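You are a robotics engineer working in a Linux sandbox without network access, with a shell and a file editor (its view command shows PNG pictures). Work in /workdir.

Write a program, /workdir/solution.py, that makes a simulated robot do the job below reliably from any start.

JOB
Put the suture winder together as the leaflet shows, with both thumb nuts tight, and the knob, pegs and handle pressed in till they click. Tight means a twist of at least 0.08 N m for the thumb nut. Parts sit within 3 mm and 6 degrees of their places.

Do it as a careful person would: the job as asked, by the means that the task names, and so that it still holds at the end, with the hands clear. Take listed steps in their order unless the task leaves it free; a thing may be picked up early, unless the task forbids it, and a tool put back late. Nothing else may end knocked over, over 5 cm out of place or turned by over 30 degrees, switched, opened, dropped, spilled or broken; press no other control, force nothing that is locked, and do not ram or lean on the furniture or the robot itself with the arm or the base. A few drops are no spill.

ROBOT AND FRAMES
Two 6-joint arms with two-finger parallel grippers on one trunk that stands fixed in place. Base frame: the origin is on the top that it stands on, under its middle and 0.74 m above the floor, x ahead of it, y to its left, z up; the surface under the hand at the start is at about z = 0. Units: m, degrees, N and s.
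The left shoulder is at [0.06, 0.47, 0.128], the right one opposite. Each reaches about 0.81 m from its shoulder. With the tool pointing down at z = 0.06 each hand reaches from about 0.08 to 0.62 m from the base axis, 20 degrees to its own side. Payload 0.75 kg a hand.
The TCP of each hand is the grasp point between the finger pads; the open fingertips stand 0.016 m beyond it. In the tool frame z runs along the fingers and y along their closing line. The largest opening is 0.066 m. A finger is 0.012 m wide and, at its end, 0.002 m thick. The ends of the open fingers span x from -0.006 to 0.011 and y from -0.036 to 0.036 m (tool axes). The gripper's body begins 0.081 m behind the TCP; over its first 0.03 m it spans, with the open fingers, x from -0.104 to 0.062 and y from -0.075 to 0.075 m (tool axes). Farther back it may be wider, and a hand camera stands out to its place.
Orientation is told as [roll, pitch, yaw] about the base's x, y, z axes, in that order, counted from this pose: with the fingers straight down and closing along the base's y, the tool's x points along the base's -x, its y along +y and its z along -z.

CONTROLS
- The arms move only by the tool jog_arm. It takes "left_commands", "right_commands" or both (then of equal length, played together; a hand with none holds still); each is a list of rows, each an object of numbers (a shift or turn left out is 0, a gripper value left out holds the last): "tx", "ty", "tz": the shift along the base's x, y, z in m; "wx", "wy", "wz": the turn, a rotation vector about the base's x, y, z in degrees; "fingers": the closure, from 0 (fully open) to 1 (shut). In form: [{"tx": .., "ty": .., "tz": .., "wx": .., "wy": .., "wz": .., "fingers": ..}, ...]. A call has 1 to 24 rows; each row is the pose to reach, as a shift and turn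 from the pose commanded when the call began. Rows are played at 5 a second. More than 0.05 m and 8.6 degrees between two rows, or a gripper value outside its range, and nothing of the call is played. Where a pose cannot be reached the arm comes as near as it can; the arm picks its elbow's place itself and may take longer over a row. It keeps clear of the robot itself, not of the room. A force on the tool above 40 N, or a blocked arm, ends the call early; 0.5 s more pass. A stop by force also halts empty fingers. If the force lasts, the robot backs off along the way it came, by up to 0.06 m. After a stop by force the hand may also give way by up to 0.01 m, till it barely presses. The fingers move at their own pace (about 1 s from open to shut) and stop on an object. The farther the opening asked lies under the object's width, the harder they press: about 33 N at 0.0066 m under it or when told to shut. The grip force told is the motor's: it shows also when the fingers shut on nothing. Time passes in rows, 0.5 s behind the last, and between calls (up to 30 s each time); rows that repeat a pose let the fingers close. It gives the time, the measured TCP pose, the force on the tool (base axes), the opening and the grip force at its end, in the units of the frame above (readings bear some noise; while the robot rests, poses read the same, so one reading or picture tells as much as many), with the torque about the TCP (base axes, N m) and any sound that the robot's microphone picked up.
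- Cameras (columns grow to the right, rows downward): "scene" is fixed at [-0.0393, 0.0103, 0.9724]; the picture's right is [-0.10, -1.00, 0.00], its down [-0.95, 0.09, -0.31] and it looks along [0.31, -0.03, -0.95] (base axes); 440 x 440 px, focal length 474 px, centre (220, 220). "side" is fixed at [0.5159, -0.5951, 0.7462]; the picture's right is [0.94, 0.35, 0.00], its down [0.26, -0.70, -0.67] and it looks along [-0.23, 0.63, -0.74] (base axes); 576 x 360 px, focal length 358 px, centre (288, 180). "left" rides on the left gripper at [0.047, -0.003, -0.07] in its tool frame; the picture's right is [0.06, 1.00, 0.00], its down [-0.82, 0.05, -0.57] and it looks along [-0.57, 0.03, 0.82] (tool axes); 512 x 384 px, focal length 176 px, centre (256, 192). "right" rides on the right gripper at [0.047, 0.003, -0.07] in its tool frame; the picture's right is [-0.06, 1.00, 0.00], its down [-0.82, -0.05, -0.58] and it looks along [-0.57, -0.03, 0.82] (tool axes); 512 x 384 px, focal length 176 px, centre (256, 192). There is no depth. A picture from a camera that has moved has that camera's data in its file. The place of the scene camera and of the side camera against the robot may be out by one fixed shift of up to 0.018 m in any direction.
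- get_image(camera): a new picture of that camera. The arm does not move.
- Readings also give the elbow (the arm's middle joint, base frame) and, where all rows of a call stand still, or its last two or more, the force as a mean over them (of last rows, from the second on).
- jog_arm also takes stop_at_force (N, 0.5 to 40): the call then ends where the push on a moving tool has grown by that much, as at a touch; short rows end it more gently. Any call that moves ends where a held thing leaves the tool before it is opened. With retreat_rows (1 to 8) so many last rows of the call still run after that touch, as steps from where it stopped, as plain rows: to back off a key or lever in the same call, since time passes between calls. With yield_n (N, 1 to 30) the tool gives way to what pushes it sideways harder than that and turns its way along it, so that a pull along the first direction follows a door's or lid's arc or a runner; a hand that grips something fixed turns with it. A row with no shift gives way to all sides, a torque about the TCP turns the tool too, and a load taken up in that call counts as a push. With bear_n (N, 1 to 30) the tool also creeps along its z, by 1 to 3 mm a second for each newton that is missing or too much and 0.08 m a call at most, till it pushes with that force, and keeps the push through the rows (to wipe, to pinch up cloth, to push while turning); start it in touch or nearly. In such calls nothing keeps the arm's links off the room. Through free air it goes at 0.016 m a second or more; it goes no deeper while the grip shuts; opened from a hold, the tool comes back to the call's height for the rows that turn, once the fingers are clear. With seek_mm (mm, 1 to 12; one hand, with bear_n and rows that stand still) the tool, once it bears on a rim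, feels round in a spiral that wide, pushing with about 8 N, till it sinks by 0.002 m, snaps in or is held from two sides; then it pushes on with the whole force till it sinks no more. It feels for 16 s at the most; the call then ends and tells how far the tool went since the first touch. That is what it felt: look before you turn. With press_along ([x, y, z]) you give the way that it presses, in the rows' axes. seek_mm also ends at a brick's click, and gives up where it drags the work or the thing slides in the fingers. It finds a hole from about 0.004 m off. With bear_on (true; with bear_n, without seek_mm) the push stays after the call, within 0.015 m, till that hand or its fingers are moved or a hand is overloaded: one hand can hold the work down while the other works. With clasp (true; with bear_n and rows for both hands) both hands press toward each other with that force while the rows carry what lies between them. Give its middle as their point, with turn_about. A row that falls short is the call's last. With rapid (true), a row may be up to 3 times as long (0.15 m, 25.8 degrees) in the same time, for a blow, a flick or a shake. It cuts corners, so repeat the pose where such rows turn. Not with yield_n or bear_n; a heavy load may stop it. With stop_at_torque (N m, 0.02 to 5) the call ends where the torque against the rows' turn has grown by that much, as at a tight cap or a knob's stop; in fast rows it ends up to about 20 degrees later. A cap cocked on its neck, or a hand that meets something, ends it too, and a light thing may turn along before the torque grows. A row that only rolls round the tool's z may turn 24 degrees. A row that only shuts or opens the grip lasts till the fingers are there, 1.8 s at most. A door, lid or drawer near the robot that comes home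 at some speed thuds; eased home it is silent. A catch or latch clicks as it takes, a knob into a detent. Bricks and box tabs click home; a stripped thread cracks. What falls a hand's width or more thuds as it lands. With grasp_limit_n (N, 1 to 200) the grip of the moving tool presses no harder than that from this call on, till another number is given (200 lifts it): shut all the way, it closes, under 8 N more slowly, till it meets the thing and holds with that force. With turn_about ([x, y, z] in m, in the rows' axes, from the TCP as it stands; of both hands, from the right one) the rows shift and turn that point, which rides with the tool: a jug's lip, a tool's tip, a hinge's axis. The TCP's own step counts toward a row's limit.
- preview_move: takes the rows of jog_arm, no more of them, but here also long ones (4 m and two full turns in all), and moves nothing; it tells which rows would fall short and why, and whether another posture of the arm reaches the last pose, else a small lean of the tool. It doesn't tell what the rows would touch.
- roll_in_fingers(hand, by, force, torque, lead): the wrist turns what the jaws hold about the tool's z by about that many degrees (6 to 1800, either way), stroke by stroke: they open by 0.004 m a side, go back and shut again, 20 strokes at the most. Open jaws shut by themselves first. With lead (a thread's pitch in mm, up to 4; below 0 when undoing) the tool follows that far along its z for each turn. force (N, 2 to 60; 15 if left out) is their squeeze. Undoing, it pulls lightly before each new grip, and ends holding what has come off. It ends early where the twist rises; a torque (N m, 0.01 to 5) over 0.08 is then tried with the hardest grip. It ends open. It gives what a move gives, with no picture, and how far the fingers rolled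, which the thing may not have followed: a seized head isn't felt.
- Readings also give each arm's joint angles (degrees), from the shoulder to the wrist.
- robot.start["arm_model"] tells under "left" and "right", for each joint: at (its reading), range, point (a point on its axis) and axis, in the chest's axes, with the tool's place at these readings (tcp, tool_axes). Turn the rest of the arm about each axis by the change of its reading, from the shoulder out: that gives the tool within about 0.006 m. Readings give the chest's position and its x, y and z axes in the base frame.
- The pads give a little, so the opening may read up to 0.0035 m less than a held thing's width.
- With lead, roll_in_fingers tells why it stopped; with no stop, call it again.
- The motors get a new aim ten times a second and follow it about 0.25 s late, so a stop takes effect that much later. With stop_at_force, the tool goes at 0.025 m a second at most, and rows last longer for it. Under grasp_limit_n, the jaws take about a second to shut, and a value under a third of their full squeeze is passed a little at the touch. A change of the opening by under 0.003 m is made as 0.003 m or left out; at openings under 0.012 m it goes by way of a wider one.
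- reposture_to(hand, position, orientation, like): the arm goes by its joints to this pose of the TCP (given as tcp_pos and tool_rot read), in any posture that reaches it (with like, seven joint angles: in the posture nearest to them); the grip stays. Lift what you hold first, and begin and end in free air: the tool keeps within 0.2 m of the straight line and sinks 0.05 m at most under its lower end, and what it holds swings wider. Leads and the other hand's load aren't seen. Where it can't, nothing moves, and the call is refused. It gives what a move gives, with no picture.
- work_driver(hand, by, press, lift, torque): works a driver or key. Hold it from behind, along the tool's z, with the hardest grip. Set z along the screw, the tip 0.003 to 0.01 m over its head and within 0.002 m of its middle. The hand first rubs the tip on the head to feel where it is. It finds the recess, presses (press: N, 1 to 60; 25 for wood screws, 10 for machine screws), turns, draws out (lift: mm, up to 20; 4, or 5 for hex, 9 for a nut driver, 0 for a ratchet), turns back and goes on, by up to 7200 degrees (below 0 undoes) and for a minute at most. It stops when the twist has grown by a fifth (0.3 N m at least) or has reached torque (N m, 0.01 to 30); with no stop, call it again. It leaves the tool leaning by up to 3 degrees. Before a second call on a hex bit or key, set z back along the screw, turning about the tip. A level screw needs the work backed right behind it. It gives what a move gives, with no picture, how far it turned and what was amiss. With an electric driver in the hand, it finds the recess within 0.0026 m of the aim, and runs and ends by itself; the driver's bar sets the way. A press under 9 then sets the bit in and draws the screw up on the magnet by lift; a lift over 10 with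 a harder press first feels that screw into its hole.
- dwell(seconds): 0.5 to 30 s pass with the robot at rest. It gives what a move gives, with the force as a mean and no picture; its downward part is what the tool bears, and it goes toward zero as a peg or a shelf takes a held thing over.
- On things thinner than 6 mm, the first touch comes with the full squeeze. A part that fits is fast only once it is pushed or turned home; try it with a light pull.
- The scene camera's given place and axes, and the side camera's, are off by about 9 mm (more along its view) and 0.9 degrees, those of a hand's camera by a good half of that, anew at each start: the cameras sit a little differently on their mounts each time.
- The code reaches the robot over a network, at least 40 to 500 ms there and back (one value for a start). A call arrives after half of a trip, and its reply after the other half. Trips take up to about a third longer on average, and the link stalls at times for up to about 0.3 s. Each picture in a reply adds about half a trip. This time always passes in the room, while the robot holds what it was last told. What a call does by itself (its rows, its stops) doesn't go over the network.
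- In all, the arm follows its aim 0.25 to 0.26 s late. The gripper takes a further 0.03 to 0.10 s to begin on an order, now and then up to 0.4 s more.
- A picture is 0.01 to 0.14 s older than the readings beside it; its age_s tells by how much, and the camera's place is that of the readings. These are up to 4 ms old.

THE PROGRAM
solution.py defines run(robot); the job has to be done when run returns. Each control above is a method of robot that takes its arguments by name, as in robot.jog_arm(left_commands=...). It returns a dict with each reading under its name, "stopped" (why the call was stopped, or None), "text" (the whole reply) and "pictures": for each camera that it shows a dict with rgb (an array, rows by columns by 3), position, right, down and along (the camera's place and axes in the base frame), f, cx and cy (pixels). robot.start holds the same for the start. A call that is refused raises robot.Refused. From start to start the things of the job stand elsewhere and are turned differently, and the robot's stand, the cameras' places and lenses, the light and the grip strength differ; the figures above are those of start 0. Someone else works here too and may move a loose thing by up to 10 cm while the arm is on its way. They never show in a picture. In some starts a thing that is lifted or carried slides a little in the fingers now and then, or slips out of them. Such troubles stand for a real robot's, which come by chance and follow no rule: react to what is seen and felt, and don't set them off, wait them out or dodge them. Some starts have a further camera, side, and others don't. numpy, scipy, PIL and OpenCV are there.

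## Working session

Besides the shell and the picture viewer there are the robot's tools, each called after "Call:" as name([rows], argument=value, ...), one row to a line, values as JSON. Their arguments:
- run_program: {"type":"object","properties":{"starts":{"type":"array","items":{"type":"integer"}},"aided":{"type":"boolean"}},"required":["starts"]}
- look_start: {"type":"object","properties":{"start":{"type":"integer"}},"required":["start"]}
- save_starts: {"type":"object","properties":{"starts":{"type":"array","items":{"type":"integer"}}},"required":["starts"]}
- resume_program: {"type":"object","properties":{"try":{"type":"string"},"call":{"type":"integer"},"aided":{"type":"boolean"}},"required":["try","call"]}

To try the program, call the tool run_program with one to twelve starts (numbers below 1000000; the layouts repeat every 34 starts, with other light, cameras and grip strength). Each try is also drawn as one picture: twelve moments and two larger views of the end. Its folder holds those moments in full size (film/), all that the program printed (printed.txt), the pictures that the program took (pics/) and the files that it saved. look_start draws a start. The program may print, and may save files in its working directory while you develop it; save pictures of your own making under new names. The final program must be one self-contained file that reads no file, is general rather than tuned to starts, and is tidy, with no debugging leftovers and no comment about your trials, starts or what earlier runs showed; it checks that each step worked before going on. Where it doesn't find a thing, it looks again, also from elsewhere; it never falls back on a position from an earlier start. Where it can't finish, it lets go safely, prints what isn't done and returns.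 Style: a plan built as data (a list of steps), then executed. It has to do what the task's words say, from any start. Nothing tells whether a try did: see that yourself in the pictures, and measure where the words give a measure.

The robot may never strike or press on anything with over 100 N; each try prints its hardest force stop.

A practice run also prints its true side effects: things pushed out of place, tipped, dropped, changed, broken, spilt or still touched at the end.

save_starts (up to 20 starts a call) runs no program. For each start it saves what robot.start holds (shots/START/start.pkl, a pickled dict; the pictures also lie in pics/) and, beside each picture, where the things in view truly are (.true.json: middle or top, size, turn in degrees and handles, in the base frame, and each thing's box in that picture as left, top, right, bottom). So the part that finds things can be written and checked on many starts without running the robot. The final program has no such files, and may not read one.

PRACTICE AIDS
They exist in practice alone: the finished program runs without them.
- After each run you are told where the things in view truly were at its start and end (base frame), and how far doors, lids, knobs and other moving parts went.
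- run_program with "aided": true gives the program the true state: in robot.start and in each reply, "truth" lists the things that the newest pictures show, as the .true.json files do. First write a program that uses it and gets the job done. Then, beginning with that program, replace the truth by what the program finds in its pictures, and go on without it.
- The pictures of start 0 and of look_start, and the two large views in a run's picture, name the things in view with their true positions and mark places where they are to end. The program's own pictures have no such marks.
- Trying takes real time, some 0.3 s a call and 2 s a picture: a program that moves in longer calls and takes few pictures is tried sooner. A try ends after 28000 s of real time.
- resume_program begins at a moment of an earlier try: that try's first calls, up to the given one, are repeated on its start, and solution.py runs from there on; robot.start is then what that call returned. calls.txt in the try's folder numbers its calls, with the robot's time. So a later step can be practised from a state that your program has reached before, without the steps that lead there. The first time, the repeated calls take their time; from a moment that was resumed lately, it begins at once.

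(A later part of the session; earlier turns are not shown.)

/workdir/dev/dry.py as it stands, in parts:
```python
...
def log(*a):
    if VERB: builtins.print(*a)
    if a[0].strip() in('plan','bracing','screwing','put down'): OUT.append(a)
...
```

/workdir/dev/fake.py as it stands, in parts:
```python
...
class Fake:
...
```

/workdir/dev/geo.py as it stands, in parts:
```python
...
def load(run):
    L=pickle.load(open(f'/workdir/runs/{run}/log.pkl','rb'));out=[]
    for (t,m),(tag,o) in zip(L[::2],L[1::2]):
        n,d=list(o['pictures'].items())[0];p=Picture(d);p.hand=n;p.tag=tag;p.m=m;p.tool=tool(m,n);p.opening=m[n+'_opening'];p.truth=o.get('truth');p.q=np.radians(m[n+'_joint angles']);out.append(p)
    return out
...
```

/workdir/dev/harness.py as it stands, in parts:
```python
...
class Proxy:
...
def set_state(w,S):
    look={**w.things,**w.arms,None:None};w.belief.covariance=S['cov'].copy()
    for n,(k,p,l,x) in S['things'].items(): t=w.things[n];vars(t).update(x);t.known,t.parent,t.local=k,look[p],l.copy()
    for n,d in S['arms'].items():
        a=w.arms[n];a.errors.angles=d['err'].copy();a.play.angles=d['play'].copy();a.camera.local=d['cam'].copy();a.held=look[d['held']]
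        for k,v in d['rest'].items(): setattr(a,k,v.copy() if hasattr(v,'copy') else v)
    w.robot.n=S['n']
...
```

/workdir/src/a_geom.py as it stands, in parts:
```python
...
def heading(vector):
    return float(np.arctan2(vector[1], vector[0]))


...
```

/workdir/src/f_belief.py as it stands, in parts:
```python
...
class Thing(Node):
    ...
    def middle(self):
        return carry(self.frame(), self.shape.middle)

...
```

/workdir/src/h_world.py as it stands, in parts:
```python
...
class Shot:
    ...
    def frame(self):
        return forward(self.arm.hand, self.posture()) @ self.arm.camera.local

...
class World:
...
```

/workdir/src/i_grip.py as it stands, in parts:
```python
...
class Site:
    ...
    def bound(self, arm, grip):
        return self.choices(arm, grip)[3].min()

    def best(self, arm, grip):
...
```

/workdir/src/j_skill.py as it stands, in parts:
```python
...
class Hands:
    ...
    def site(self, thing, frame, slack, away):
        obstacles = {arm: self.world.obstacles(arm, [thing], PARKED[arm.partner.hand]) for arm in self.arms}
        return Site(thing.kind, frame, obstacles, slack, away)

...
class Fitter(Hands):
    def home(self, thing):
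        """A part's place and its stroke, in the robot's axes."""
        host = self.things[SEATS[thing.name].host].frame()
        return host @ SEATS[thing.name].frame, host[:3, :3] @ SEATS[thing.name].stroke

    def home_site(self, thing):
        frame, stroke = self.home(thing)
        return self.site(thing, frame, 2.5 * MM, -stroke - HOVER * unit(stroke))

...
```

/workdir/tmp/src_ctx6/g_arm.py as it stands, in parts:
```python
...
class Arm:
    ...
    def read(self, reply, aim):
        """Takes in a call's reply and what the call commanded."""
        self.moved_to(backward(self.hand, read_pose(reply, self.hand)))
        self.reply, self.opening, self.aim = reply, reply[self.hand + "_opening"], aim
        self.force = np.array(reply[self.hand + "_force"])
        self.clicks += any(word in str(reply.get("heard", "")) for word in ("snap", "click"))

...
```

```bash
cd /workdir; cat src/h2_find.py; cat dev/dry.py dev/main.py
```

```text
# ---------------------------------------------------------------- finding things

def spins(step, full=360):
    return pose(rotation=rz(np.radians(np.arange(0, full, step))))


@dataclass
class Look:
    """A thing's most telling patch: its paint, radius and middle (mm); and the tilts at which the thing can rest,
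    the usual one first, each with the span of turns on the table that look different; and the turn after which
    it looks nearly the same."""
    paint: str
    size: float
    anchor: tuple
    tilts: dict
    twin: float = 360


LOOKS = {
    "base": Look("blue", 100, (0, 0, 14), {0: 360}, 180),
    "leaflet": Look("blue", 30, (80, -71, 44), {0: 360}),
    "rest": Look("wood", 85, (0, 0, 10), {0: 360}, 90),
    "block": Look("wood", 35, (0, 0, 14), {0: 180}),
    "reel": Look("black", 30, (0, 0, 10.5), {90: 180, 0: 1}),
    "axle": Look("black", 11, (0, 0, 61), {80.8: 360, 180: 1}),
    "knob": Look("red", 11, (0, 0, 9), {90: 360, 0: 1, 180: 1}, 180),
    "roller": Look("white", 12, (0, 0, 10), {0: 1, 90: 180}),
    "winding wheel": Look("white", 41, (0, 0, 10), {0: 1}),
    "crank wheel": Look("red", 36, (0, 0, 10), {0: 1}),
    "nut": Look("brass", 11, (0, 0, 6), {0: 1, 90: 180}),
    "peg": Look("steel", 10, (0, 0, 31), {90: 180}),
    "handle": Look("black", 11, (0, 0, 28), {90: 360}, 180),
}


@functools.cache
def resting(kind, tilt=None):
    """The pose in which a thing rests at a tilt, with its patch over the origin."""
    tilt = next(iter(LOOKS[kind].tilts)) if tilt is None else tilt
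    rotation = ry(tilt * DEG)
    lowest = (SHAPES[kind].skin(0.002)[0] @ rotation[2]).min() if tilt else 0
    return pose(-np.r_[(rotation @ LOOKS[kind].anchor)[:2] * MM, lowest], rotation)


NESTS = {
    "reel": ("rest", [at_mm(-10.5, 40, 54.5, ry(90 * DEG))]),
    "axle": ("rest", [at_mm(9, -50, 21.8, ry(-90 * DEG))]),
    "knob": ("rest", [at_mm(40.2, -48.8, 21.5, ry(90 * DEG))]),
    "peg": ("block", [at_mm(x, 0, 7) for x in BLOCK_HOLES]),
}
KEY_HOLES = {"winding wheel": np.array([(-PEG_CIRCLE, 0, 13), (PEG_CIRCLE, 0, 13)]) * MM,
             "crank wheel": np.array([(HANDLE_CIRCLE, 0, 13)]) * MM}


def likeness(hues, paint):
    """How likely hues are for a paint, with room for odd ones."""
    return (1 + misfit(hues, paint) / 6) ** -4.5 / PAINT_SPREAD.prod(1)[paint]


def alike(thing, frame, other):
    """Whether two poses have a thing at about the same spot with its axis the same way."""
    return frame[:3, 2] @ other[:3, 2] > 0.85 and norm(carry(frame - other, thing.shape.middle)) < 0.012


class Scan:
    """A picture set against all that is expected in it, to find what isn't."""

    def __init__(self, shot, bodies):
        self.shot, self.picture, self.eye = shot, shot.picture, shot.frame()
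        self.view, self.hues = inverse(self.eye), hue(shot.picture.smooth)
        pixels = np.mgrid[1:self.picture.size[1]:3, 1:self.picture.size[0]:3][::-1].transpose(1, 2, 0)
        self.rays = self.picture.rays(pixels)
        self.depth, self.paint = np.full(pixels.shape[:2], np.inf), np.full(pixels.shape[:2], PAINT["any"])
        self.expect(bodies)

    def expect(self, bodies):
        depth, paint = (found.reshape(self.depth.shape) for found in cast(bodies, self.rays.reshape(-1, 3)))
        self.paint, self.depth = np.where(depth < self.depth, paint, self.paint), np.minimum(depth, self.depth)

    def at(self, points, margin=0.004):
        """For points in the robot's axes: whether they can be seen, their hues, and the paint expected there."""
        seen = points @ self.view[:3, :3].T + self.view[:3, 3]
        pixels = self.picture.project(seen)
        column, row = np.moveaxis((pixels + 0.5).clip(0, self.picture.size - 1).astype(int), -1, 0)
        behind, depth = self.paint[row // 3, column // 3], self.depth[row // 3, column // 3]
        visible = (seen[..., 2] > 0.02) & self.picture.inside(pixels, 1) & (seen[..., 2] < depth + margin)
        return visible & (behind != PAINT["mask"]), self.hues[row, column], behind

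    def chances(self, points, paints, margin=0.004):
        """The chances that points show the paints, what is expected behind them, or something else; 0 if hidden."""
        visible, hues, behind = self.at(points, margin)
        chances = np.array([likeness(hues, paints), likeness(hues, behind) + 0.3 * likeness(hues, PAINT["table"]),
                            0.5 * likeness(hues, PAINT["any"])])
        return chances * (visible / chances.sum(0))

    def template(self, shape, frame):
        """Points on the face that a shape shows, their paints, and points just outside its outline."""
        local = self.view @ frame
        corners = self.picture.project(carry(local, shape.skin(shape.radius / 4)[0]))
        low, high = (corner.clip(-60, self.picture.size + 60) for corner in (corners.min(0), corners.max(0)))
        step = max(np.sqrt((high - low).prod() / 300), 0.8)
        pixels = np.stack(np.meshgrid(*(np.arange(a - 2.5 * step, b + 3 * step, step) for a, b in zip(low, high))), -1)
        rays = self.picture.rays(pixels)
        depth, paint = (a.reshape(rays.shape[:2]) for a in cast([(shape, local)], rays.reshape(-1, 3)))
        depth = np.minimum(depth, 9.0)
        near, far = (cv2.erode(depth, np.ones((size, size))) for size in (3, 5))
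        inside, halo = (depth < 9) & (paint != PAINT["mask"]), (far < 9) & (near == 9)
        return (carry(self.eye, rays[inside] * depth[inside, None]), paint[inside],
                carry(self.eye, rays[halo] * far[halo, None]))

    def agreement(self, template, moves, lonely):
        """How well a template, moved in each of some ways, agrees with the picture, and how much of it is seen.

        `lonely` is how much it counts that its surroundings look as expected.
        """
        points, paints, halo = template
        if len(points) < 6 or len(halo) < 6:
            return np.zeros((2, len(moves)))
        own, usual, odd = self.chances(carry(moves, points), paints).mean(-1)
        more, _, clutter = self.chances(carry(moves, halo), np.bincount(paints).argmax()).mean(-1)
        return np.array([own - lonely * (more + clutter), own + usual + odd])


class Finder:
    """Searches some pictures for things."""

    CELL = 0.005

    def __init__(self, world, shots, things):
        self.world, self.sought = world, list(things)
        self.scans = [Scan(shot, world.bodies(shot, things)) for shot in shots]
        self.grid = np.mgrid[tuple(slice(*span, self.CELL) for span in Obstacles.WALLS.T)].transpose(1, 2, 0)
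        self.heights = np.zeros(self.grid.shape[:2])
        self.usable = np.min([norm_of(self.grid - shoulder[:2]) for shoulder in SHOULDERS.values()], 0) < 0.75
        for x, y, radius in [(0, 0, 0.05)] + [(x, y, 0.085) for x, y, _ in SHOULDERS.values()]:
            self.usable &= norm_of(self.grid - (x, y)) > radius
        for x, y, _ in SHOULDERS.values():
            self.usable &= norm_of(self.grid - (x - 0.12, y)) > 0.06
        for thing in world.known():
            if thing not in things and not isinstance(thing.parent, Arm):
                self.pile(thing)

    def cells(self, points):
        return tuple(((points[..., :2] - self.grid[0, 0]) / self.CELL + 0.5).astype(int)
                     .clip(0, np.array(self.heights.shape) - 1).T)

    def pile(self, thing):
        if thing.kind == "leaflet":
            local = carry(inverse(thing.frame()), np.dstack([self.grid, 0 * self.heights]))
            self.usable &= (abs(local[..., :2]) > thing.shape.high[:2]).any(-1)
        else:
            points = thing.points()
            np.maximum.at(self.heights, self.cells(points), points[:, 2])
            self.usable[self.cells(points)] &= thing.shape.radius > 0.04

    def seeds(self, kind, count):
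        """Spots where the pictures agree on a patch of the thing's paint and size."""
        look, votes = LOOKS[kind], np.zeros((2, *self.heights.shape))
        points = np.dstack([self.grid, self.heights + carry(resting(kind), np.array(look.anchor) * MM)[2]])
        for scan in self.scans:
            chances = scan.chances(points, PAINT[look.paint], 0.01)
            votes += np.array([chances[0], chances.sum(0)]) / norm_of(points - scan.eye[:3, 3]).clip(0.15)
        votes, size = self.usable * votes[0] / (votes[1] + 1), 0.5 * look.size * MM / self.CELL
        merit = cv2.GaussianBlur(votes, (0, 0), size) - cv2.GaussianBlur(votes, (0, 0), 2.2 * size)
        for _ in range(count):
            best = np.unravel_index(merit.argmax(), merit.shape)
            if merit[best] < 0.015:
                return
            merit[norm_of(self.grid - self.grid[best]) < 2 * look.size * MM] = 0
            yield np.r_[self.grid[best], self.heights[best]]

    def views(self, shape, frame, count):
        """The scans that show the most of a shape."""
        points = carry(frame, shape.skin(shape.radius / 2)[0])
        merits = [scan.at(points)[0].mean() ** 2 / (norm(points.mean(0) - scan.eye[:3, 3]) + 0.1)
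                  for scan in self.scans]
        return [self.scans[k] for k in np.argsort(merits)[::-1][:count] if merits[k] > 0.1]

    def climb(self, kind, frame, scans, reach, swing, lonely=1.0):
        """Shifts and turns a pose on the table to where it agrees best with the scans; gives its score too."""
        templates = [scan.template(SHAPES[kind], frame) for scan in scans]
        middle = pose(carry(frame, np.array(LOOKS[kind].anchor) * MM))
        steps = np.array(list(itertools.product((0, -1, 1), (0, -1, 1), (0, -1, 1) if swing else (0,))))
        move, lonely = np.zeros(3), lonely * np.interp(SHAPES[kind].radius, (0.06, 0.12, 0.25), (1.5, 0.8, 0.2))
        for scale in (0.6, 0.4, 0.25, 0.12):
            tries = move + scale * steps * [reach, reach, swing]
            moves = middle @ pose(tries * [1, 1, 0], rz(tries[:, 2])) @ inverse(middle)
            total, seen = sum(scan.agreement(template, moves, lonely) for scan, template in zip(scans, templates))
            scores = total / (0.7 * seen + 0.3 * len(scans))
            move, score, best = tries[scores.argmax()], scores.max(), moves[scores.argmax()]
        return score, best @ frame

    def tried(self, kind, frames, lonely=1.0):
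        """Scores of poses as they are, give or take a little."""
        return [self.climb(kind, frame, scans, 0.005, 0, lonely) for frame in frames
                if (scans := self.views(SHAPES[kind], frame, 4))]

    def anywhere(self, kind):
        """Scored poses in which a thing may lie about."""
        look, shape, rough, found = LOOKS[kind], SHAPES[kind], [], []
        for spot in self.seeds(kind, 4):
            for order, (tilt, span) in enumerate(look.tilts.items()):
                for frame in pose(spot) @ spins(30, span) @ resting(kind, tilt):
                    scans, swing = self.views(shape, frame, 4), (span > 1) * 15 * DEG
                    if scans:
                        score, frame = self.climb(kind, frame, scans[:2], 0.7 * look.size * MM, swing)
                        rough.append((score - 0.1 * bool(order), 0.1 * bool(order), frame, scans, swing))
        for _, handicap, frame, scans, swing in sorted(rough, key=lambda entry: -entry[0]):
            if len(found) < 4 and all(norm(difference(frame, other) / np.repeat([shape.radius, 0.8], 3)) > 0.7
                                      for _, other in found):
                for share in (1, 0.4):
                    score, frame = self.climb(kind, frame, scans, 0.4 * share * look.size * MM, share * swing)
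                found.append((score - handicap, frame))
        return found

    def merit(self, thing, score, frame):
        """Adds to a pose's score how well its edges fit, and how well the parts that nest in the thing do."""
        scans, doubt = self.views(thing.shape, frame, 3), spread_of(2 + thing.shape.radius / MM / 20, 3)
        fits = [fit(scan.picture, thing.shape, scan.view @ frame, doubt, self.world.bodies(scan.shot, self.sought))
                for scan in scans]
        guests = {other.kind for other in self.sought if NESTS.get(other.kind, ("",))[0] == thing.name}
        nested = [score for kind in guests for score, _ in self.tried(kind, frame @ np.array(NESTS[kind][1]), 0)]
        return score + np.mean([found.plain_share for found in fits] or 0) + 0.3 * sum(nested)

    def keyed(self, thing, frame, scans):
        """The wheel turned so that its holes lie on the dark spots."""
        frames, darkness = frame @ spins(3), 0
        for scan in scans:
            visible, hues, _ = scan.at(carry(frames, KEY_HOLES[thing.kind]))
            if visible.any():
                contrast = (np.median(hues[visible, 0]) - hues[..., 0]) * visible
                darkness = darkness + contrast.sum(1) / norm(frame[:3, 3] - scan.eye[:3, 3])
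        return frames[np.argmax(sum(np.roll(darkness, k) for k in range(-2, 3)))]

    def choose(self, thing, places, trusted):
        """The best pose for a thing, at one of some likely places or else anywhere; None if none will do.

        Where it matches a trusted pose, that tells which end of it is which.
        """
        look, enough = LOOKS[thing.kind], 0.65 if thing.kind == "peg" else 0.8
        taken = [other.middle() for other in self.world.known() if other.kind == thing.kind and other not in self.sought]

        def rated(scored, bonus=0.0):
            return [(self.merit(thing, score, frame) + bonus, frame) for score, frame in scored
                    if score > -0.3 and all(norm((carry(frame, thing.shape.middle) - spot)[:2]) > 0.016 for spot in taken)]

        found = rated(self.tried(thing.kind, places), 0.3)
        if max([merit for merit, _ in found], default=0) < 2.2 * enough:
            found += rated(self.anywhere(thing.kind))
        log("find", thing.name, len(self.scans), str([(round(float(score), 2), (carry(f, thing.shape.middle) / MM).round().astype(int).tolist()) for score, f in sorted(found, key=lambda e: -e[0])[:3]]).replace(" ", ""))
        merit, frame = max(found, key=lambda entry: entry[0], default=(0, None))
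        if merit < enough:
            return None
        if look.twin < 360 and carry(frame, thing.shape.middle)[2] < thing.shape.radius + 0.002:
            pivot = pose(carry(frame, np.array(look.anchor) * MM))
            found = rated(self.tried(thing.kind, pivot @ spins(look.twin) @ inverse(pivot) @ frame))
            log("  twins", [round(float(m), 2) for m, _ in found])
            frame = max(found, key=lambda entry: entry[0] + 0.6 * any(alike(thing, entry[1], at) for at in trusted),
                        default=(0, frame))[1]
        return frame

    def find(self, thing, places=()):
        """Looks for a thing, first where it was, at the given places and in its nests; believes it if it is there."""
        host, nests = NESTS.get(thing.kind, ("base", []))
        host = self.world.things[host]
        nests = [host.frame() @ nest for nest in nests if host.known]
        places = list(places) + nests
        frame = self.choose(thing, [thing.frame()] * thing.known + places, [thing.frame()] * thing.ends_known + places)
        if frame is None:
            return False
        self.sought.remove(thing)
        scans = self.views(thing.shape, frame, 4)
        slack = 2 + thing.shape.radius / MM / 20
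        nest = next((nest for nest in nests if norm(carry(nest, thing.shape.middle) - carry(frame, thing.shape.middle)) < 0.01), None)
        if nest is not None and thing.kind == "peg":
            frame, slack = nest, 0.7
        thing.put(None if nest is None else host, frame, spread_of((slack, slack, 0.3), (0.1, 0.1, 4)))
        self.refine(thing, scans)
        if thing.kind in KEY_HOLES:
            thing.put(None, self.keyed(thing, thing.frame(), scans), spread_of((1, 1, 0.3), (0.1, 0.1, 4)))
            self.refine(thing, scans[:2])
        self.pile(thing)
        for scan in self.scans:
            scan.expect([(thing.shape, scan.view @ thing.frame())])
        return True

    def refine(self, thing, scans):
        for scan in scans:
            self.world.measure(scan.shot, thing)

    def calibrate(self):
        """Learns the arms' errors and the cameras' mounts from how the base looks in each picture."""
        world, base = self.world, self.world.things["base"]
        scans, guesses = self.views(base.shape, base.frame(), len(self.scans)), []
        for scan in scans:
            frame = base.frame()
            for reach, swing in ((0.06, 10 * DEG), (0.02, 4 * DEG)):
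                _, frame = self.climb("base", frame, [scan], reach, swing)
            guesses.append(scan.view @ frame)
        for _ in range(2):
            for arm in world.arms.values():
                arm.forget()
            base.put(None, base.frame(), spread_of((30, 30, 0.1), (0.05, 0.05, 5)))
            for scan in self.scans:
                world.measure_fingers(scan.shot)
            seen = set()
            for k, shot in enumerate(scan.shot for scan in scans):
                found = world.outline_fit(shot, base, shot.frame() @ guesses[k])
                good = world.believe(shot, base, found, 0.6)
                guesses[k] = found.frame if good else inverse(shot.frame()) @ base.frame()
                seen |= {shot.arm} if good else set()
        return seen
# planning-only dry run: belief = truth, arms move exactly. usage: dry.py [-v] [-j seed] starts...
exec(open('/workdir/dev/lib.py').read());exec(open('/workdir/dev/harness.py').read())
import builtins,traceback,multiprocessing as mp
VERB='-v' in sys.argv
OUT=[]
def log(*a):
    if VERB: builtins.print(*a)
    if a[0].strip() in('plan','bracing','screwing','put down'): OUT.append(a)
def print(*a):
    OUT.append(('!',*a))
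    if VERB: builtins.print(*a)
state=lambda *a:None
def _f(self,postures,pace=.04,opening=None,learn=True):
    self.joints=self.aim=np.atleast_2d(postures)[-1].copy()
    if opening is not None: self.opening=opening
Arm.follow=_f
def _sf(self,opening,**k): self.opening=opening
Arm.set_fingers=_sf
def _ta(self,aim): self.joints=self.aim=aim
Arm.take_aim=_ta
World.shoot=lambda self,arm:Shot(arm,None,arm.joints,arm.opening,[])
World.track=lambda self,*a:True
World.measure=lambda self,*a:True
World.turn_round=lambda *a:False
Eyes.moved=lambda self,shot:[]
def _loc(self,thing,places=()):
    if not self.look_at(thing): print('no close view of',thing.name)
Eyes.locate=_loc
def _fh(self,wheel):
    if not [s for f in(-90,30) for s in self.close_view(wheel.middle(),facing=f,lean=0)]: print('no view of holes')
Eyes.find_holes=_fh
def _close(self,thing,stance): stance.arm.opening=stance.grip.width
Hands.close=_close
def _press(self,thing,backer=None): thing.parent.clicks+=1
Fitter.press=_press
def _feed(self,thing,last_tool):
    thing.parent.slide(last_tool);return True
Fitter.feed=_feed
Fitter.spin_down=lambda self,nut,stance,first,last:(self.round_nut(nut,stance,0),True)[1]
Fitter.gauge=lambda self,nut,arm:.005
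TRIES=3;World.shares=0
def world_at(s,jitter=None):
    w=World(Proxy(Fake(s)));seed_truth(w,s)
    if s==10: w.things['leaflet'].put(None,at_mm(-206,14,0,rz(90*DEG)),spread_of(1,1))
    if not w.things['second nut'].known: w.things['second nut'].put(None,at_mm(540,-400,0),spread_of(1,1))
    for a in w.arms.values(): a.joints=a.aim=PARKED[a.hand].copy()
    return w
def one(s,prep=None,steps=PLAN):
    w=world_at(s);f=Fitter(w);line=[];t0=time.time()
    if prep: prep(w,f)
    for act,name,opt in steps:
        OUT.clear();t1=time.time()
        try: getattr(f,act)(name,**opt);bad=''
        except Trouble as t:
            bad='FAIL'
            for a in f.arms: a.held=None;a.joints=a.aim=PARKED[a.hand].copy()
            f.fix(w.things[name])
        except Exception: bad="EXC "+traceback.format_exc()[-160:].replace("\n"," ");line.append(bad);break
        plans=[('%s%.1f%s'%((o[2] or '-')[0],o[1],'D'*bool(o[3:4] and o[3]=='detour'))) for o in OUT if o[0].strip() in('plan','screwing')]
        msgs=sorted({str(o[1:]) for o in OUT if o[0]=='!'})
        line.append(name[:2]+name.split()[-1][0]+':'+','.join(plans)+bad+(' '+' '.join(msgs) if msgs else '')+('[%ds]'%(time.time()-t1) if time.time()-t1>15 else ''))
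    return '%2d %s %.0fs'%(s,' '.join(line),time.time()-t0)
if __name__=='__main__' and sys.argv[0].endswith('dry.py'):
    S=[int(a) for a in sys.argv[1:] if a.isdigit()] or range(34)
    with mp.Pool(min(len(S),os.cpu_count())) as p:
        for r in p.imap(one,S): builtins.print(r,flush=True)
import traceback
_run=run
_World=World
LAST={}
def run(robot):
    to_file();r=Proxy(robot);t0=time.time()
    class W(_World):
        def __init__(s,rb): super().__init__(rb);LAST['w']=s
    globals()['World']=W
    depth=[0]
    for m in('mount','tighten'):
        def wrap_(f):
            def g(self,name,**k):
                r.tag=name;log('==',f.__name__,name,'call',r.n,'shot',len(SHOTS),'t %.0f'%r.time,'real %.0f'%(time.time()-t0))
                depth[0]+=1
                try: f(self,name,**k)
                except Trouble as t:
                    if depth[0]>1: raise
                    print('Giving (dev goes on):',t);let_go(self)
                finally: depth[0]-=1
            return g
        setattr(Fitter,m,wrap_(getattr(Fitter,m)))
    try: _run(r)
    except Exception: print(traceback.format_exc()[-1500:])
    finally:
        save_logs(LAST['w']);print('calls',r.n,'shots',len(SHOTS),'real %.0f cpu %.0f'%(time.time()-t0,time.process_time()))
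if os.path.exists('/workdir/dev/opts.py'): exec(open('/workdir/dev/opts.py').read())
```

```bash
cd /workdir; cat dev/harness.py | head -150; cat tmp/d1.py; ls runs/030_start7; grep -n "==\|Mishap\|plan\|Giving" runs/030_start7/dev.txt | cut -c1-160 | tail -30
```

```text
# dev only: call counting, state snapshots, truth seeding
class Proxy:
    def __init__(s,r,n=0): s.r=r;s.n=n;s.start=r.start;s.Refused=r.Refused;s.log=[];s.tag='';s.time=0
    def __getattr__(s,k):
        f=getattr(s.r,k)
        def g(**a):
            s.n+=1;o=f(**a);s.last=o;s.time=o.get('time',s.time)
            s.log.append((s.n,s.tag,k,a,{x:y for x,y in o.items() if x not in('pictures',)}));return o
        return g
def get_state(w):
    nm=lambda p:None if p is None else getattr(p,'name',None) or p.hand
    return dict(n=w.robot.n,cov=w.belief.covariance.copy(),things={n:(t.known,nm(t.parent),t.local.copy(),{k:v for k,v in vars(t).items() if isinstance(v,(bool,int,float,str))}) for n,t in w.things.items()},
        arms={n:dict(err=a.errors.angles.copy(),play=a.play.angles.copy(),cam=a.camera.local.copy(),held=nm(a.held),rest={k:getattr(a,k) for k in('joints','aim','opening','told_mount','extra_lags','gains')}) for n,a in w.arms.items()})
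def set_state(w,S):
    look={**w.things,**w.arms,None:None};w.belief.covariance=S['cov'].copy()
    for n,(k,p,l,x) in S['things'].items(): t=w.things[n];vars(t).update(x);t.known,t.parent,t.local=k,look[p],l.copy()
    for n,d in S['arms'].items():
        a=w.arms[n];a.errors.angles=d['err'].copy();a.play.angles=d['play'].copy();a.camera.local=d['cam'].copy();a.held=look[d['held']]
        for k,v in d['rest'].items(): setattr(a,k,v.copy() if hasattr(v,'copy') else v)
    w.robot.n=S['n']
def snap(w,tag):
    pickle.dump(get_state(w),open(f'state_{tag}.pkl','wb'));open('snaps.txt','a').write(f'{tag}@{w.robot.n} ')
def resumed(robot,path,start):
    r=Proxy(robot);r.start=pickle.load(open(f'/workdir/shots/{start%34}/start.pkl','rb'));w=World(r);set_state(w,pickle.load(open(path,'rb')));return w
SHOTS=[]
_shoot=World.shoot
def shoot_logged(self,arm):
    sh=_shoot(self,arm)
    if isinstance(self.robot,Proxy): SHOTS.append((self.robot.tag,arm.hand,sh.picture.rgb.astype(np.uint8),sh.picture.told,sh.picture.f,get_state(self)))
    return sh
World.shoot=shoot_logged
def save_logs(w): pickle.dump(dict(shots=SHOTS,calls=w.robot.log),open('log.pkl','wb'))
def start_no(): return int(os.getcwd().split('start')[-1].split('_')[0])
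def seed_truth(w,s):
    TF=true_frames(truth(s%34))
    for n,T in TF.items(): w.things[n].put(None,T,spread_of((.5,.5,.1),(.05,.05,.5)))
    if 'leaflet' not in TF: w.things['leaflet'].put(None,at_mm(-300,0,0,rz(90*DEG)),spread_of(1,1))
    B=w.things['block'].frame()
    if 'first peg' not in TF: w.things['first peg'].put(None,B@at_mm(0,0,7),spread_of(1,1))
    if 'second peg' not in TF:
        x=carry(inverse(B),w.things['first peg'].middle())[0]
        w.things['second peg'].put(None,B@at_mm(0 if abs(x)>.02 else -45,0,7),spread_of(1,1))
def old_shot(entry):
    """(world, shot) as they were when a logged picture was taken"""
    tag,hand,rgb,told,f,S=entry;fk=Fake(0);w=World(Proxy(fk));set_state(w,S)
    data=dict(rgb=rgb,f=f,cx=256,cy=192,position=told[:3,3],right=told[:3,0],down=told[:3,1],along=told[:3,2])
    a=w.arms[hand];p=Picture(data);p.balance(a.gains);return w,Shot(a,p,a.joints,a.opening,w.robot_parts(a))
exec(open('/workdir/dev/fake.py').read())
def begin(robot):
    w=World(Proxy(robot))
    for a in w.arms.values(): a.take_aim(np.r_[a.joints[0],PARKED[a.hand][1:5],a.joints[5]])
    for a in w.arms.values(): w.park(a)
    seed_truth(w,start_no())
    for a in w.arms.values():
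        sg=SIDES[a.hand]
        for k,(f,lean) in enumerate(((-90,0),(0,30),(170,15),(60,30))):
            q=w.viewpoint(a,w.things['base'].middle(),.25,f*sg*DEG,lean*DEG)
            if q is None: continue
            w.travel(a,q);sh=w.shoot(a);w.measure_fingers(sh);w.measure(sh,w.things['base'])
        w.park(a)
    return w
def brief(o,h):
    return '%s F%s op%.1f ff%.0f | %s'%((np.array(o[h+'_tcp_pos'])*1000).round(1),np.array(o.get(h+'_mean force',o[h+'_force'])).round(1),o[h+'_opening']*1000,o[h+'_finger_force'],o['stopped'])
def log(*a): print(' '.join(str(round(float(x),2) if isinstance(x,float) else x) for x in a).replace('np.float64',''))
def state(h,t,tag=''):
    a=t.parent;s,o=h.progress(t);print(tag,'short %.1f off %.1f'%(s/MM,o/MM),'F',a.force.round(0),'op %.1f'%(a.opening/MM),a.reply['stopped'] or '')
def said(a):
    T=a['text'];print('   >>',' | '.join(l for l in T.split('\n') if not any(k in l[:24] for k in('left_','right_','chest','joints allow','stops so far')))[:520])
MOVES=[]
_follow=Arm.follow
def follow_logged(self,postures,pace=.04,opening=None,learn=True):
    j0,a0,x0=self.joints.copy(),self.aim.copy(),self.extra_lags.copy();want=np.atleast_2d(postures)-self.errors.angles-self.play.angles
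    _follow(self,postures,pace,opening,learn)
    if learn: MOVES.append(dict(hand=self.hand,j0=j0,a0=a0,want=want,j1=self.joints.copy(),a1=self.aim.copy(),pace=pace,x0=x0,n=self.robot.n if isinstance(self.robot,Proxy) else 0))
Arm.follow=follow_logged
def save_logs(w): pickle.dump(dict(shots=SHOTS,calls=w.robot.log,moves=MOVES),open('log.pkl','wb'))

def tru(w,name):
    k=THINGS[name];T=[t for t in w.robot.last.get('truth',[]) if KIND[t['name']]==k]
    if not T: return None
    t=min(T,key=lambda t:norm(np.array(t['centre'])-w.things[name].middle()));return carry(inverse(w.things['base'].frame()),t['centre'])/MM,t.get('yaw')

import builtins
def to_file():
    F=open('dev.txt','w',buffering=1)
    def pr(*a,**k):
        t=' '.join(map(str,a));F.write(t+'\n')
        if t.startswith(('Mishap','Giving','Not done','Traceback','calls','Skipping','The ')): builtins.print(t)
    globals()['print']=pr
import sys;sys.argv=['x']+sys.argv[1:]
exec(open('/workdir/dev/dry.py').read())
name=sys.argv[1].replace('_',' ')
for s in map(int,sys.argv[2:]):
    w=world_at(s);f=Fitter(w)
    for act,n,o in PLAN:
        if n==name: break
        f.fix(w.things[n])
    t=w.things[name];tg=f.home_site(t);src=f.site(t,t.frame(),7*MM)
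    builtins.print(s,name,t.middle()/MM,'home',f.home(t)[0][:3,3]/MM)
    P=list(f.perches(t));builtins.print('  perches',sorted({tuple((carry(p.frame,t.shape.middle)[:2]/MM).round().astype(int).tolist()) for p in P}))
    for a in f.arms:
        builtins.print('  ',a.hand,'src',np.array([src.best(a,g).cost for g in GRIPS[t.kind]]),'bound',np.array([src.bound(a,g) for g in GRIPS[t.kind]]))
        builtins.print('  ',a.hand,'tgt',np.array([tg.best(a,g).cost for g in GRIPS[t.kind]]))
calls.txt
dev.txt
film
film.png
log.pkl
pics
printed.txt
solution.py
78:== mount knob call 127 shot 32 t 260 real 223
81:   plan 1.47 left 
105:== mount roller call 168 shot 41 t 326 real 268
108:   plan 1.27 left 
126:== mount winding wheel call 199 shot 48 t 376 real 292
129:   plan 0.36 right 
150:== mount crank wheel call 232 shot 56 t 435 real 327
153:   plan 0.22 right 
174:== mount first nut call 264 shot 64 t 486 real 356
177:   plan 0.58 right 
190:== tighten first nut call 286 shot 71 t 520 real 375
216:Mishap with the first nut: the fingers didn't shut squarely on the first nut.
219:== mount first nut call 357 shot 74 t 656 real 443
230:== mount second nut call 381 shot 77 t 702 real 462
233:   plan 0.45 right 
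246:== tighten second nut call 406 shot 84 t 742 real 481
276:== mount handle call 495 shot 86 t 888 real 551
280:   plan inf None 
281:Mishap with the handle: no hand can take the handle where it lies.
285:   plan inf None 
286:Mishap with the handle: no hand can take the handle where it lies.
290:   plan inf None 
291:Mishap with the handle: no hand can take the handle where it lies.
295:   plan inf None 
296:Mishap with the handle: no hand can take the handle where it lies.
297:Giving (dev goes on): the handle won't go into its place
299:== mount first peg call 539 shot 98 t 990 real 598
302:   plan 0.4 right 
321:== mount second peg call 574 shot 108 t 1052 real 636
324:   plan 0.37 right 
```

```bash
cd /workdir; grep -n "== mount handle\|== mount first peg\|== mount second" runs/030_start{0,26}/dev.txt; cat > tmp/d4.py <<'EOF'
# why infeasible, from a logged state: d4.py RUN shot name
import sys
exec(open('/workdir/dev/dry.py').read())
run,k,name=sys.argv[1],int(sys.argv[2]),sys.argv[3].replace('_',' ')
L=pickle.load(open(f'/workdir/runs/{run}/log.pkl','rb'))
w=World(Proxy(Fake(0)));set_state(w,L['shots'][k][5]);f=Fitter(w)
t=w.things[name];tg=f.home_site(t);src=f.site(t,t.frame(),*ROOMY)
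P=builtins.print
P(name,t.middle()/MM,'home',f.home(t)[0][:3,3]/MM,'base yaw',heading(w.things['base'].frame()[:3,0])/DEG)
for n in('winding wheel','crank wheel'): P(n,w.things[n].middle()/MM,heading(w.things[n].local[:3,0])/DEG)
for a in f.arms:
    P('  ',a.hand,'src',np.array([src.best(a,g).cost for g in GRIPS[t.kind]]),'bound',np.array([src.bound(a,g) for g in GRIPS[t.kind]]))
    P('  ',a.hand,'tgt',np.array([tg.best(a,g).cost for g in GRIPS[t.kind]]),'bound',np.array([tg.bound(a,g) for g in GRIPS[t.kind]]))
EOF
export OMP_NUM_THREADS=1 OPENBLAS_NUM_THREADS=1; python3 tmp/d4.py 030_start7 89 handle | cut -c1-250
```

```text
runs/030_start0/dev.txt:236:== mount second nut call 392 shot 80 t 597 real 467
runs/030_start0/dev.txt:277:== mount handle call 489 shot 89 t 750 real 554
runs/030_start0/dev.txt:308:== mount first peg call 532 shot 100 t 807 real 594
runs/030_start0/dev.txt:327:== mount second peg call 578 shot 112 t 1012 real 778
runs/030_start26/dev.txt:277:== mount second nut call 507 shot 86 t 766 real 525
runs/030_start26/dev.txt:325:== mount handle call 603 shot 96 t 925 real 604
runs/030_start26/dev.txt:347:== mount first peg call 640 shot 106 t 985 real 635
runs/030_start26/dev.txt:366:== mount second peg call 682 shot 118 t 1170 real 790
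handle [ 205.33 -280.99    7.27] home [114.47  25.31  21.08] base yaw 167.5827635717549
winding wheel [210.91  51.7   31.89] -179.80892616339946
crank wheel [139.8   19.47  32.1 ] -0.6155177449518971
   left src [inf inf inf inf inf inf inf inf] bound [inf inf inf inf inf inf inf inf]
   left tgt [inf inf inf inf inf inf inf inf] bound [2.45 1.25 0.95 0.73 0.73 0.96 1.25 2.51]
   right src [1.44 1.32 1.48 1.95  inf 1.82 1.28 1.28] bound [0.2  0.51 0.68 0.87 0.85 0.67 0.5  0.2 ]
   right tgt [inf inf inf inf inf inf inf inf] bound [2.45 1.25 0.96 0.73 0.73 0.96 1.25 2.49]
```

```bash
cd /workdir; export OMP_NUM_THREADS=1 OPENBLAS_NUM_THREADS=1; python3 tmp/d4.py 030_start0 103 first_peg | cut -c1-250;python3 tmp/d4.py 030_start26 109 first_peg | cut -c1-250; cat tmp/d2.py
```

```text
first peg [ 165.   -492.19    3.47] home [226.83  30.26  21.24] base yaw -156.97286060869226
winding wheel [253.47  41.66  32.31] 0.08570708050191224
crank wheel [214.21 -25.77  32.24] 0.015483952097401993
   left src [inf inf inf inf inf inf inf inf inf inf inf] bound [inf inf inf inf inf inf inf inf inf inf inf]
   left tgt [0.23 0.11 0.23 0.9  0.46 0.42 0.85 1.21 0.87 0.85 1.2 ] bound [0.12 0.03 0.12 0.73 0.35 0.35 0.73 1.05 0.72 0.73 1.06]
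   right src [inf inf inf inf inf inf inf inf inf inf inf] bound [2.26 2.87 2.18 1.31 1.7  1.67 1.29 1.04 1.24 1.22 1.03]
   right tgt [0.25 0.19 0.23 2.33 0.52 0.43 1.4  1.73 0.97 0.89 1.46] bound [0.14 0.11 0.11 0.74 0.37 0.37 0.74 1.06 0.74 0.74 1.06]
first peg [ 677.96 -220.4     3.52] home [452.29  11.29  20.82] base yaw 85.7932285424458
winding wheel [450.42 -17.63  31.87] 0.5361625387275394
crank wheel [408.39  48.3   31.79] 0.0021026959890227096
   left src [inf inf inf inf inf inf inf inf inf inf inf] bound [inf inf inf inf inf inf inf inf inf inf inf]
   left tgt [0.48  inf 0.41 0.95 0.55 0.51 0.93 1.25 0.86 0.88 1.21] bound [0.37  inf 0.28 0.79 0.42 0.4  0.79 1.12 0.79 0.78 1.12]
   right src [inf inf inf inf inf inf inf inf inf inf inf] bound [inf inf inf inf inf inf inf inf inf inf inf]
   right tgt [1.74  inf 1.45 2.07 1.07 0.95 1.77 1.63 0.99 0.93 1.47] bound [0.66  inf 0.56 0.81 0.45 0.4  0.82 1.13 0.8  0.8  1.13]
import sys;sys.argv=['x']+sys.argv[1:]
exec(open('/workdir/dev/dry.py').read())
def why(site,arm,grip,w,n=4):
    tools,aways,postures,costs=site.choices(arm,grip);balls,ob=hand_balls(grip.width+2*site.slack),site.obstacles[arm];out=[]
    for k in np.argsort(costs)[:n]:
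        if np.isinf(costs[k]): break
        m,r=arm_balls(arm.hand,postures[k],balls);fi=r<.011
        far=ob.gaps(m[:,~fi],r[~fi]);shut=carry(tools[k],hand_balls(grip.width)[fi[:len(balls)],:3])
        near=ob.gaps(np.stack([shut,*m[:2,fi]]),r[fi])
        j=far.argmin();best=(9,)
        for t in w.known():
            if t.kind==site.kind: continue
            d=cKDTree(t.points()).query(m[j])[0]-r
            if d.min()<best[0]: best=(d.min(),t.name,d.argmin()-len(FINGER_BALLS)*2)
        out.append('c%.1f tilt%.0f far%s near%s tipz%.1f %s%.0f#%d'%(costs[k],np.arccos(-tools[k][2,2])/DEG,(far/MM).round().astype(int),(near/MM).round(1),(m[0,fi,2]-r[fi]).min()/MM,best[1],best[0]/MM,best[2]))
    return out
if __name__=='__main__':
  name=sys.argv[1].replace('_',' ');which=sys.argv[2]
  for s in map(int,sys.argv[3:]):
    w=world_at(s);f=Fitter(w)
    for act,n,o in PLAN:
        if n==name: break
        f.fix(w.things[n])
    t=w.things[name];site=f.home_site(t) if which=='tgt' else f.site(t,t.frame(),7*MM)
    builtins.print(s,name)
    for a in f.arms:
        for i in (0,-1):
            for l in why(site,a,GRIPS[t.kind][i],w,2): builtins.print('  ',a.hand,i,l)
```

View /workdir/runs/030_start7/film.png

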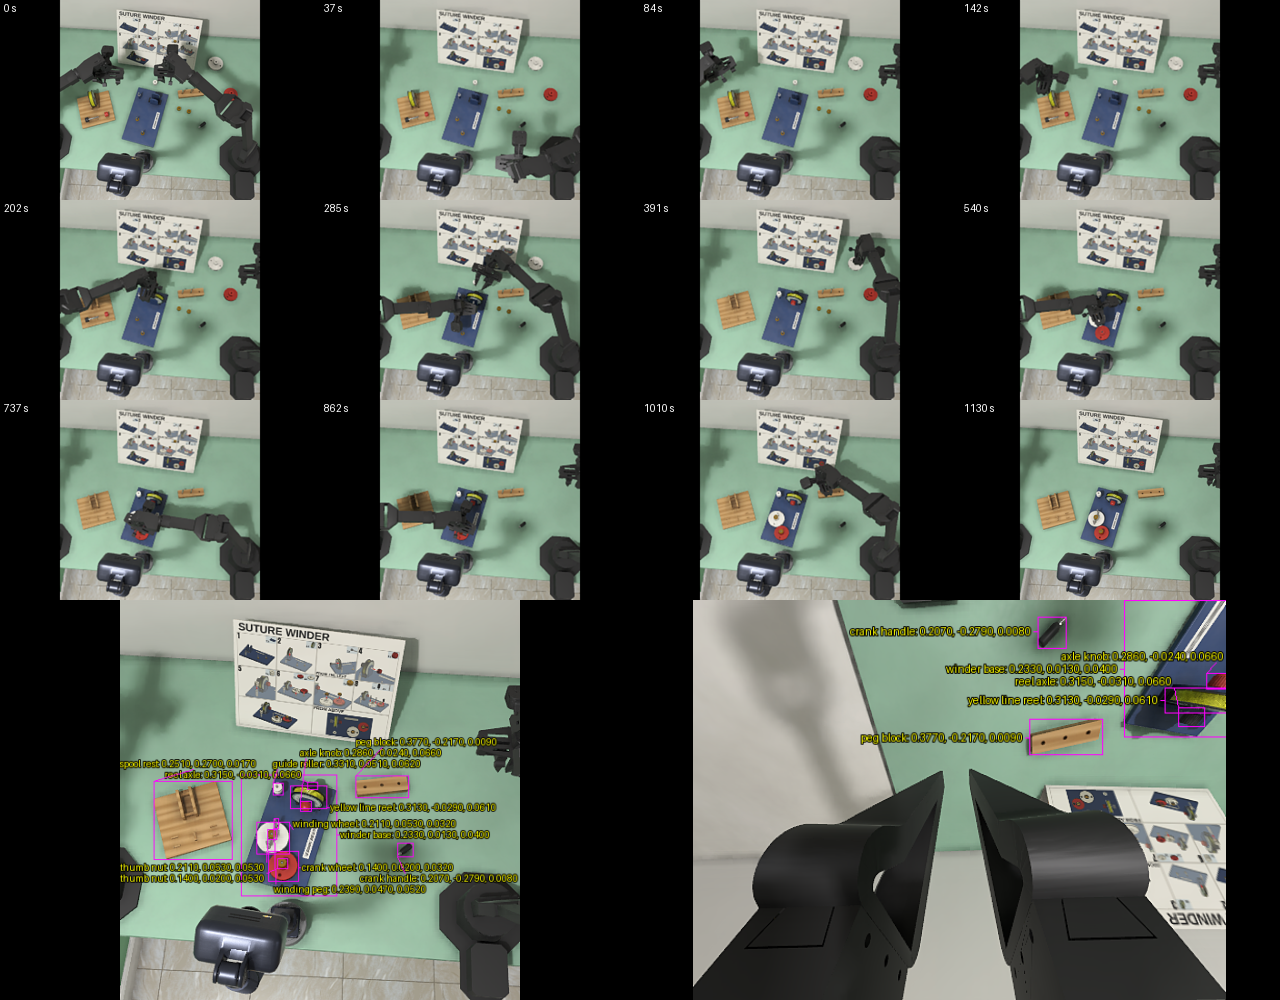

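```bash
cd /workdir; grep -n "peg" runs/030_start0/dev.txt | cut -c1-200 | head -24; echo; grep -n "peg" runs/030_start26/dev.txt | cut -c1-200 | head -24; for s in 4 5 6 7 9 11 14 15 17 23; do echo $s; grep "^find.*peg" runs/030_start$s/dev.txt | cut -c1-140 | head -4; done
```

```text
18:find first peg 18 [(1.08,[165,-496,4]),(1.06,[317,-192,38]),(1.01,[314,-236,38])]
19:find second peg 18 [(1.06,[317,-192,38]),(1.0,[314,-238,38]),(0.94,[160,-429,4])]
308:== mount first peg call 532 shot 100 t 807 real 594
310:find first peg 1 [(1.02,[165,-492,3]),(0.83,[166,-451,4]),(0.79,[159,-427,4])]
312:Mishap with the first peg: no hand can take the first peg where it lies.
314:find first peg 1 [(0.92,[162,-495,3]),(0.72,[146,-532,4]),(0.69,[157,-514,4])]
316:Mishap with the first peg: no hand can take the first peg where it lies.
318:find first peg 1 [(0.9,[164,-495,3]),(0.79,[152,-416,4]),(0.77,[105,-372,4])]
320:Mishap with the first peg: no hand can take the first peg where it lies.
322:find first peg 1 [(1.14,[164,-492,3]),(0.91,[165,-450,4]),(0.76,[164,-498,4])]
324:Mishap with the first peg: no hand can take the first peg where it lies.
325:Giving (dev goes on): the first peg won't go into its place
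326:Done: mount the first peg.
327:== mount second peg call 578 shot 112 t 1012 real 778
329:find second peg 1 [(1.71,[316,-191,38]),(1.68,[317,-191,38]),(1.36,[314,-236,38])]
350:Done: mount the second peg.

19:find first peg 18 [(1.27,[677,-223,4]),(1.24,[690,-224,4]),(1.12,[354,-285,38])]
20:find second peg 18 [(1.12,[354,-285,38]),(1.08,[340,-241,38]),(0.46,[482,-489,11])]
347:== mount first peg call 640 shot 106 t 985 real 635
349:find first peg 1 [(1.64,[678,-223,4])]
351:Mishap with the first peg: no hand can take the first peg where it lies.
353:find first peg 1 [(1.67,[678,-222,4])]
355:Mishap with the first peg: no hand can take the first peg where it lies.
357:find first peg 1 [(1.79,[681,-221,4]),(0.62,[455,10,58]),(0.29,[454,9,53])]
359:Mishap with the first peg: no hand can take the first peg where it lies.
361:find first peg 1 [(1.76,[684,-222,4]),(0.02,[451,15,58])]
363:Mishap with the first peg: no hand can take the first peg where it lies.
364:Giving (dev goes on): the first peg won't go into its place
365:Done: mount the first peg.
366:== mount second peg call 682 shot 118 t 1170 real 790
368:find second peg 1 [(1.91,[341,-242,38]),(1.47,[354,-286,38]),(1.47,[355,-286,38])]
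374:   shifted second peg ((0.54), (0.7)) [ 0.28 -1.18  0.59  1.24  0.4  -0.02]
383:   shifted second peg ((0.41), (0.73)) [ 0.22  1.32  0.96 -1.12  0.3   0.07]
387:Done: mount the second peg.
4
find first peg 18 [(1.0,[318,-266,38]),(0.86,[320,-311,38]),(0.84,[480,283,13])]
find second peg 18 [(0.92,[319,-310,38]),(0.84,[480,283,13]),(0.61,[466,374,13])]
find first peg 1 [(1.68,[317,-264,38]),(1.67,[317,-265,38]),(0.4,[313,-354,38])]
find second peg 1 [(1.5,[316,-309,38]),(1.47,[316,-310,38]),(0.5,[318,-269,38])]
5
find first peg 18 [(1.08,[442,-307,38]),(1.05,[427,-265,38]),(0.9,[313,328,13])]
find second peg 18 [(1.09,[427,-265,38]),(0.9,[313,328,13]),(0.79,[340,239,13])]
find first peg 1 [(1.5,[444,-304,37]),(1.44,[444,-305,37]),(0.44,[460,-347,37])]
find second peg 1 [(1.42,[426,-264,37]),(1.42,[426,-264,37]),(1.12,[461,-294,4])]
6
find first peg 18 [(1.22,[371,-248,38]),(1.11,[364,-291,38]),(0.97,[159,-517,4])]
find second peg 18 [(1.07,[364,-291,38]),(0.96,[159,-517,4]),(0.73,[153,-529,4])]
find first peg 1 [(1.71,[371,-249,37]),(1.68,[371,-248,37]),(0.36,[354,-335,37])]
find second peg 1 [(1.4,[364,-292,37]),(1.4,[364,-291,37]),(0.51,[392,-254,4])]
7
find first peg 18 [(1.3,[369,-176,38]),(0.98,[376,-220,38]),(0.9,[316,352,12])]
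find second peg 18 [(0.98,[376,-220,38]),(0.9,[316,352,12]),(0.58,[404,-245,4])]
find first peg 1 [(1.6,[369,-173,38]),(1.51,[368,-173,38]),(0.35,[380,-267,38])]
find second peg 1 [(1.6,[376,-220,38]),(1.6,[376,-220,38]),(0.42,[362,-175,38])]
9
find first peg 18 [(1.34,[263,-228,38]),(1.31,[252,-272,38]),(0.82,[463,260,11])]
find second peg 18 [(1.43,[251,-274,38]),(0.65,[266,-303,18]),(0.38,[422,-424,17])]
find first peg 1 [(1.65,[263,-230,38]),(1.61,[263,-229,38]),(0.37,[244,-313,38])]
find second peg 1 [(1.51,[251,-276,38]),(1.44,[251,-275,39]),(0.43,[261,-229,38])]
11
find first peg 18 [(0.98,[323,-299,38]),(0.79,[328,-345,38]),(0.74,[-147,-408,4])]
find second peg 18 [(0.85,[328,-346,38]),(0.74,[-147,-408,4]),(0.69,[163,-442,4])]
find first peg 1 [(2.04,[322,-299,38]),(2.04,[322,-299,38]),(0.34,[326,-386,38])]
find second peg 1 [(1.93,[324,-344,38]),(1.8,[324,-345,38]),(0.44,[320,-306,38])]
14
find first peg 18 [(1.24,[309,-309,38]),(1.23,[309,-262,38]),(0.43,[308,-350,38])]
find second peg 18 [(1.19,[309,-262,38]),(0.42,[-77,-385,4]),(0.3,[308,-348,38])]
find first peg 1 [(1.47,[310,-309,37]),(1.44,[310,-309,37]),(0.32,[309,-356,37])]
find second peg 1 [(1.59,[310,-263,37]),(1.59,[309,-263,37]),(0.34,[308,-351,37])]
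15
find first peg 18 [(1.37,[365,-142,38]),(1.25,[346,-184,38]),(0.94,[131,389,4])]
find second peg 18 [(1.27,[346,-184,38]),(0.94,[131,389,4]),(0.93,[509,356,13])]
find first peg 1 [(1.52,[365,-140,38]),(1.45,[365,-141,38]),(0.44,[329,-222,38])]
find second peg 1 [(1.73,[344,-184,38]),(1.62,[344,-183,38]),(0.35,[330,-226,38])]
17
find first peg 18 [(1.27,[261,-264,38]),(1.1,[257,-310,38]),(0.86,[545,-228,4])]
find second peg 18 [(1.14,[258,-311,38]),(0.86,[545,-228,4]),(0.78,[536,-227,4])]
find first peg 1 [(1.35,[262,-267,38]),(1.32,[262,-268,38]),(0.55,[277,-277,21])]
find second peg 1 [(1.46,[256,-310,38]),(1.39,[256,-308,38]),(0.36,[259,-261,38])]
23
find first peg 18 [(1.2,[390,-290,38]),(0.91,[371,-332,38]),(0.65,[469,379,13])]
find second peg 18 [(0.81,[370,-332,38]),(0.65,[469,379,13]),(0.48,[443,406,4])]
find first peg 1 [(1.75,[391,-291,37]),(1.75,[391,-292,37]),(0.36,[353,-366,37])]
find second peg 1 [(1.99,[372,-332,37]),(1.99,[372,-332,37]),(0.43,[387,-291,38])]
```

```bash
cd /workdir; cat dev/show.py | head -40; grep -n "^find" runs/030_start0/dev.txt | head -16 | cut -c1-150
```

```text
# usage: show.py run 'tag:thing:half:index,...' -> tmp/a.png
exec(open('/workdir/dev/lib.py').read());exec(open('/workdir/dev/harness.py').read())
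L=pickle.load(open(f'/workdir/runs/{sys.argv[1]}/log.pkl','rb'));ims=[];lab=[];S=L['shots']
if len(sys.argv)<3: print([(i,e[0],e[1][0]) for i,e in enumerate(S)]);sys.exit()
for spec in sys.argv[2].split(','):
    i,name,half,*raw=spec.split(':');half=int(half);w,sh=old_shot(S[int(i)]);t=w.things[name];r=w.outline_fit(sh,t)
    c=sh.picture.project(carry(inverse(sh.frame()),t.middle())).astype(int).clip(half,[512-half,384-half]) if half<192 else np.array([256,192]);z=int(np.ceil(180/half))
    B=w.bodies(sh);im=draw(sh.picture,B,z,(c[0]-half,c[1]-half,c[0]+half,c[1]+half),[(SHAPES['table'],None)] if raw==['r'] else B if raw==['a'] else [(t.shape,inverse(sh.frame())@t.frame())])
    ims.append(cv2.resize(im,(360,360),interpolation=cv2.INTER_AREA));lab.append(f'{i} {name} '+(f'{r.share:.2f} {r.points}' if r else 'none'))
sheet(ims,'/workdir/tmp/a.png',min(4,len(ims)),lab)
1:find base 10 [(1.29,[281,13,40]),(1.2,[277,20,40]),(0.99,[282,27,40])]
3:find leaflet 10 [(1.58,[641,-14,132]),(0.89,[577,-242,132]),(0.6,[688,-200,132])]
4:find leaflet 18 [(1.88,[641,-12,133])]
5:find rest 18 [(2.36,[387,280,17]),(1.88,[387,281,17]),(1.81,[391,280,17])]
7:find block 18 [(2.26,[315,-238,9]),(1.37,[316,-202,9]),(0.88,[-256,-432,9])]
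8:find reel 18 [(1.26,[426,285,54]),(0.62,[414,282,78]),(0.2,[-172,-377,44])]
9:find axle 18 [(1.79,[332,295,22])]
10:find knob 18 [(2.09,[345,223,21])]
11:find roller 18 [(1.43,[222,259,10]),(1.09,[223,260,12]),(0.97,[221,263,12])]
12:find winding wheel 18 [(1.66,[413,-302,14]),(0.42,[-75,-364,14]),(0.27,[-75,-76,14])]
13:find crank wheel 18 [(1.71,[221,-365,14]),(-0.14,[-245,-484,14]),(-0.23,[-301,-538,14])]
14:find first nut 18 [(1.35,[416,-205,6]),(1.18,[151,-274,6]),(1.13,[415,-203,11])]
15:find second nut 18 [(1.25,[150,-273,11]),(1.18,[151,-274,6]),(1.12,[151,-275,11])]
16:find handle 18 [(1.45,[237,-227,8]),(1.16,[239,-216,8]),(0.9,[165,-499,8])]
18:find first peg 18 [(1.08,[165,-496,4]),(1.06,[317,-192,38]),(1.01,[314,-236,38])]
19:find second peg 18 [(1.06,[317,-192,38]),(1.0,[314,-238,38]),(0.94,[160,-429,4])]
```

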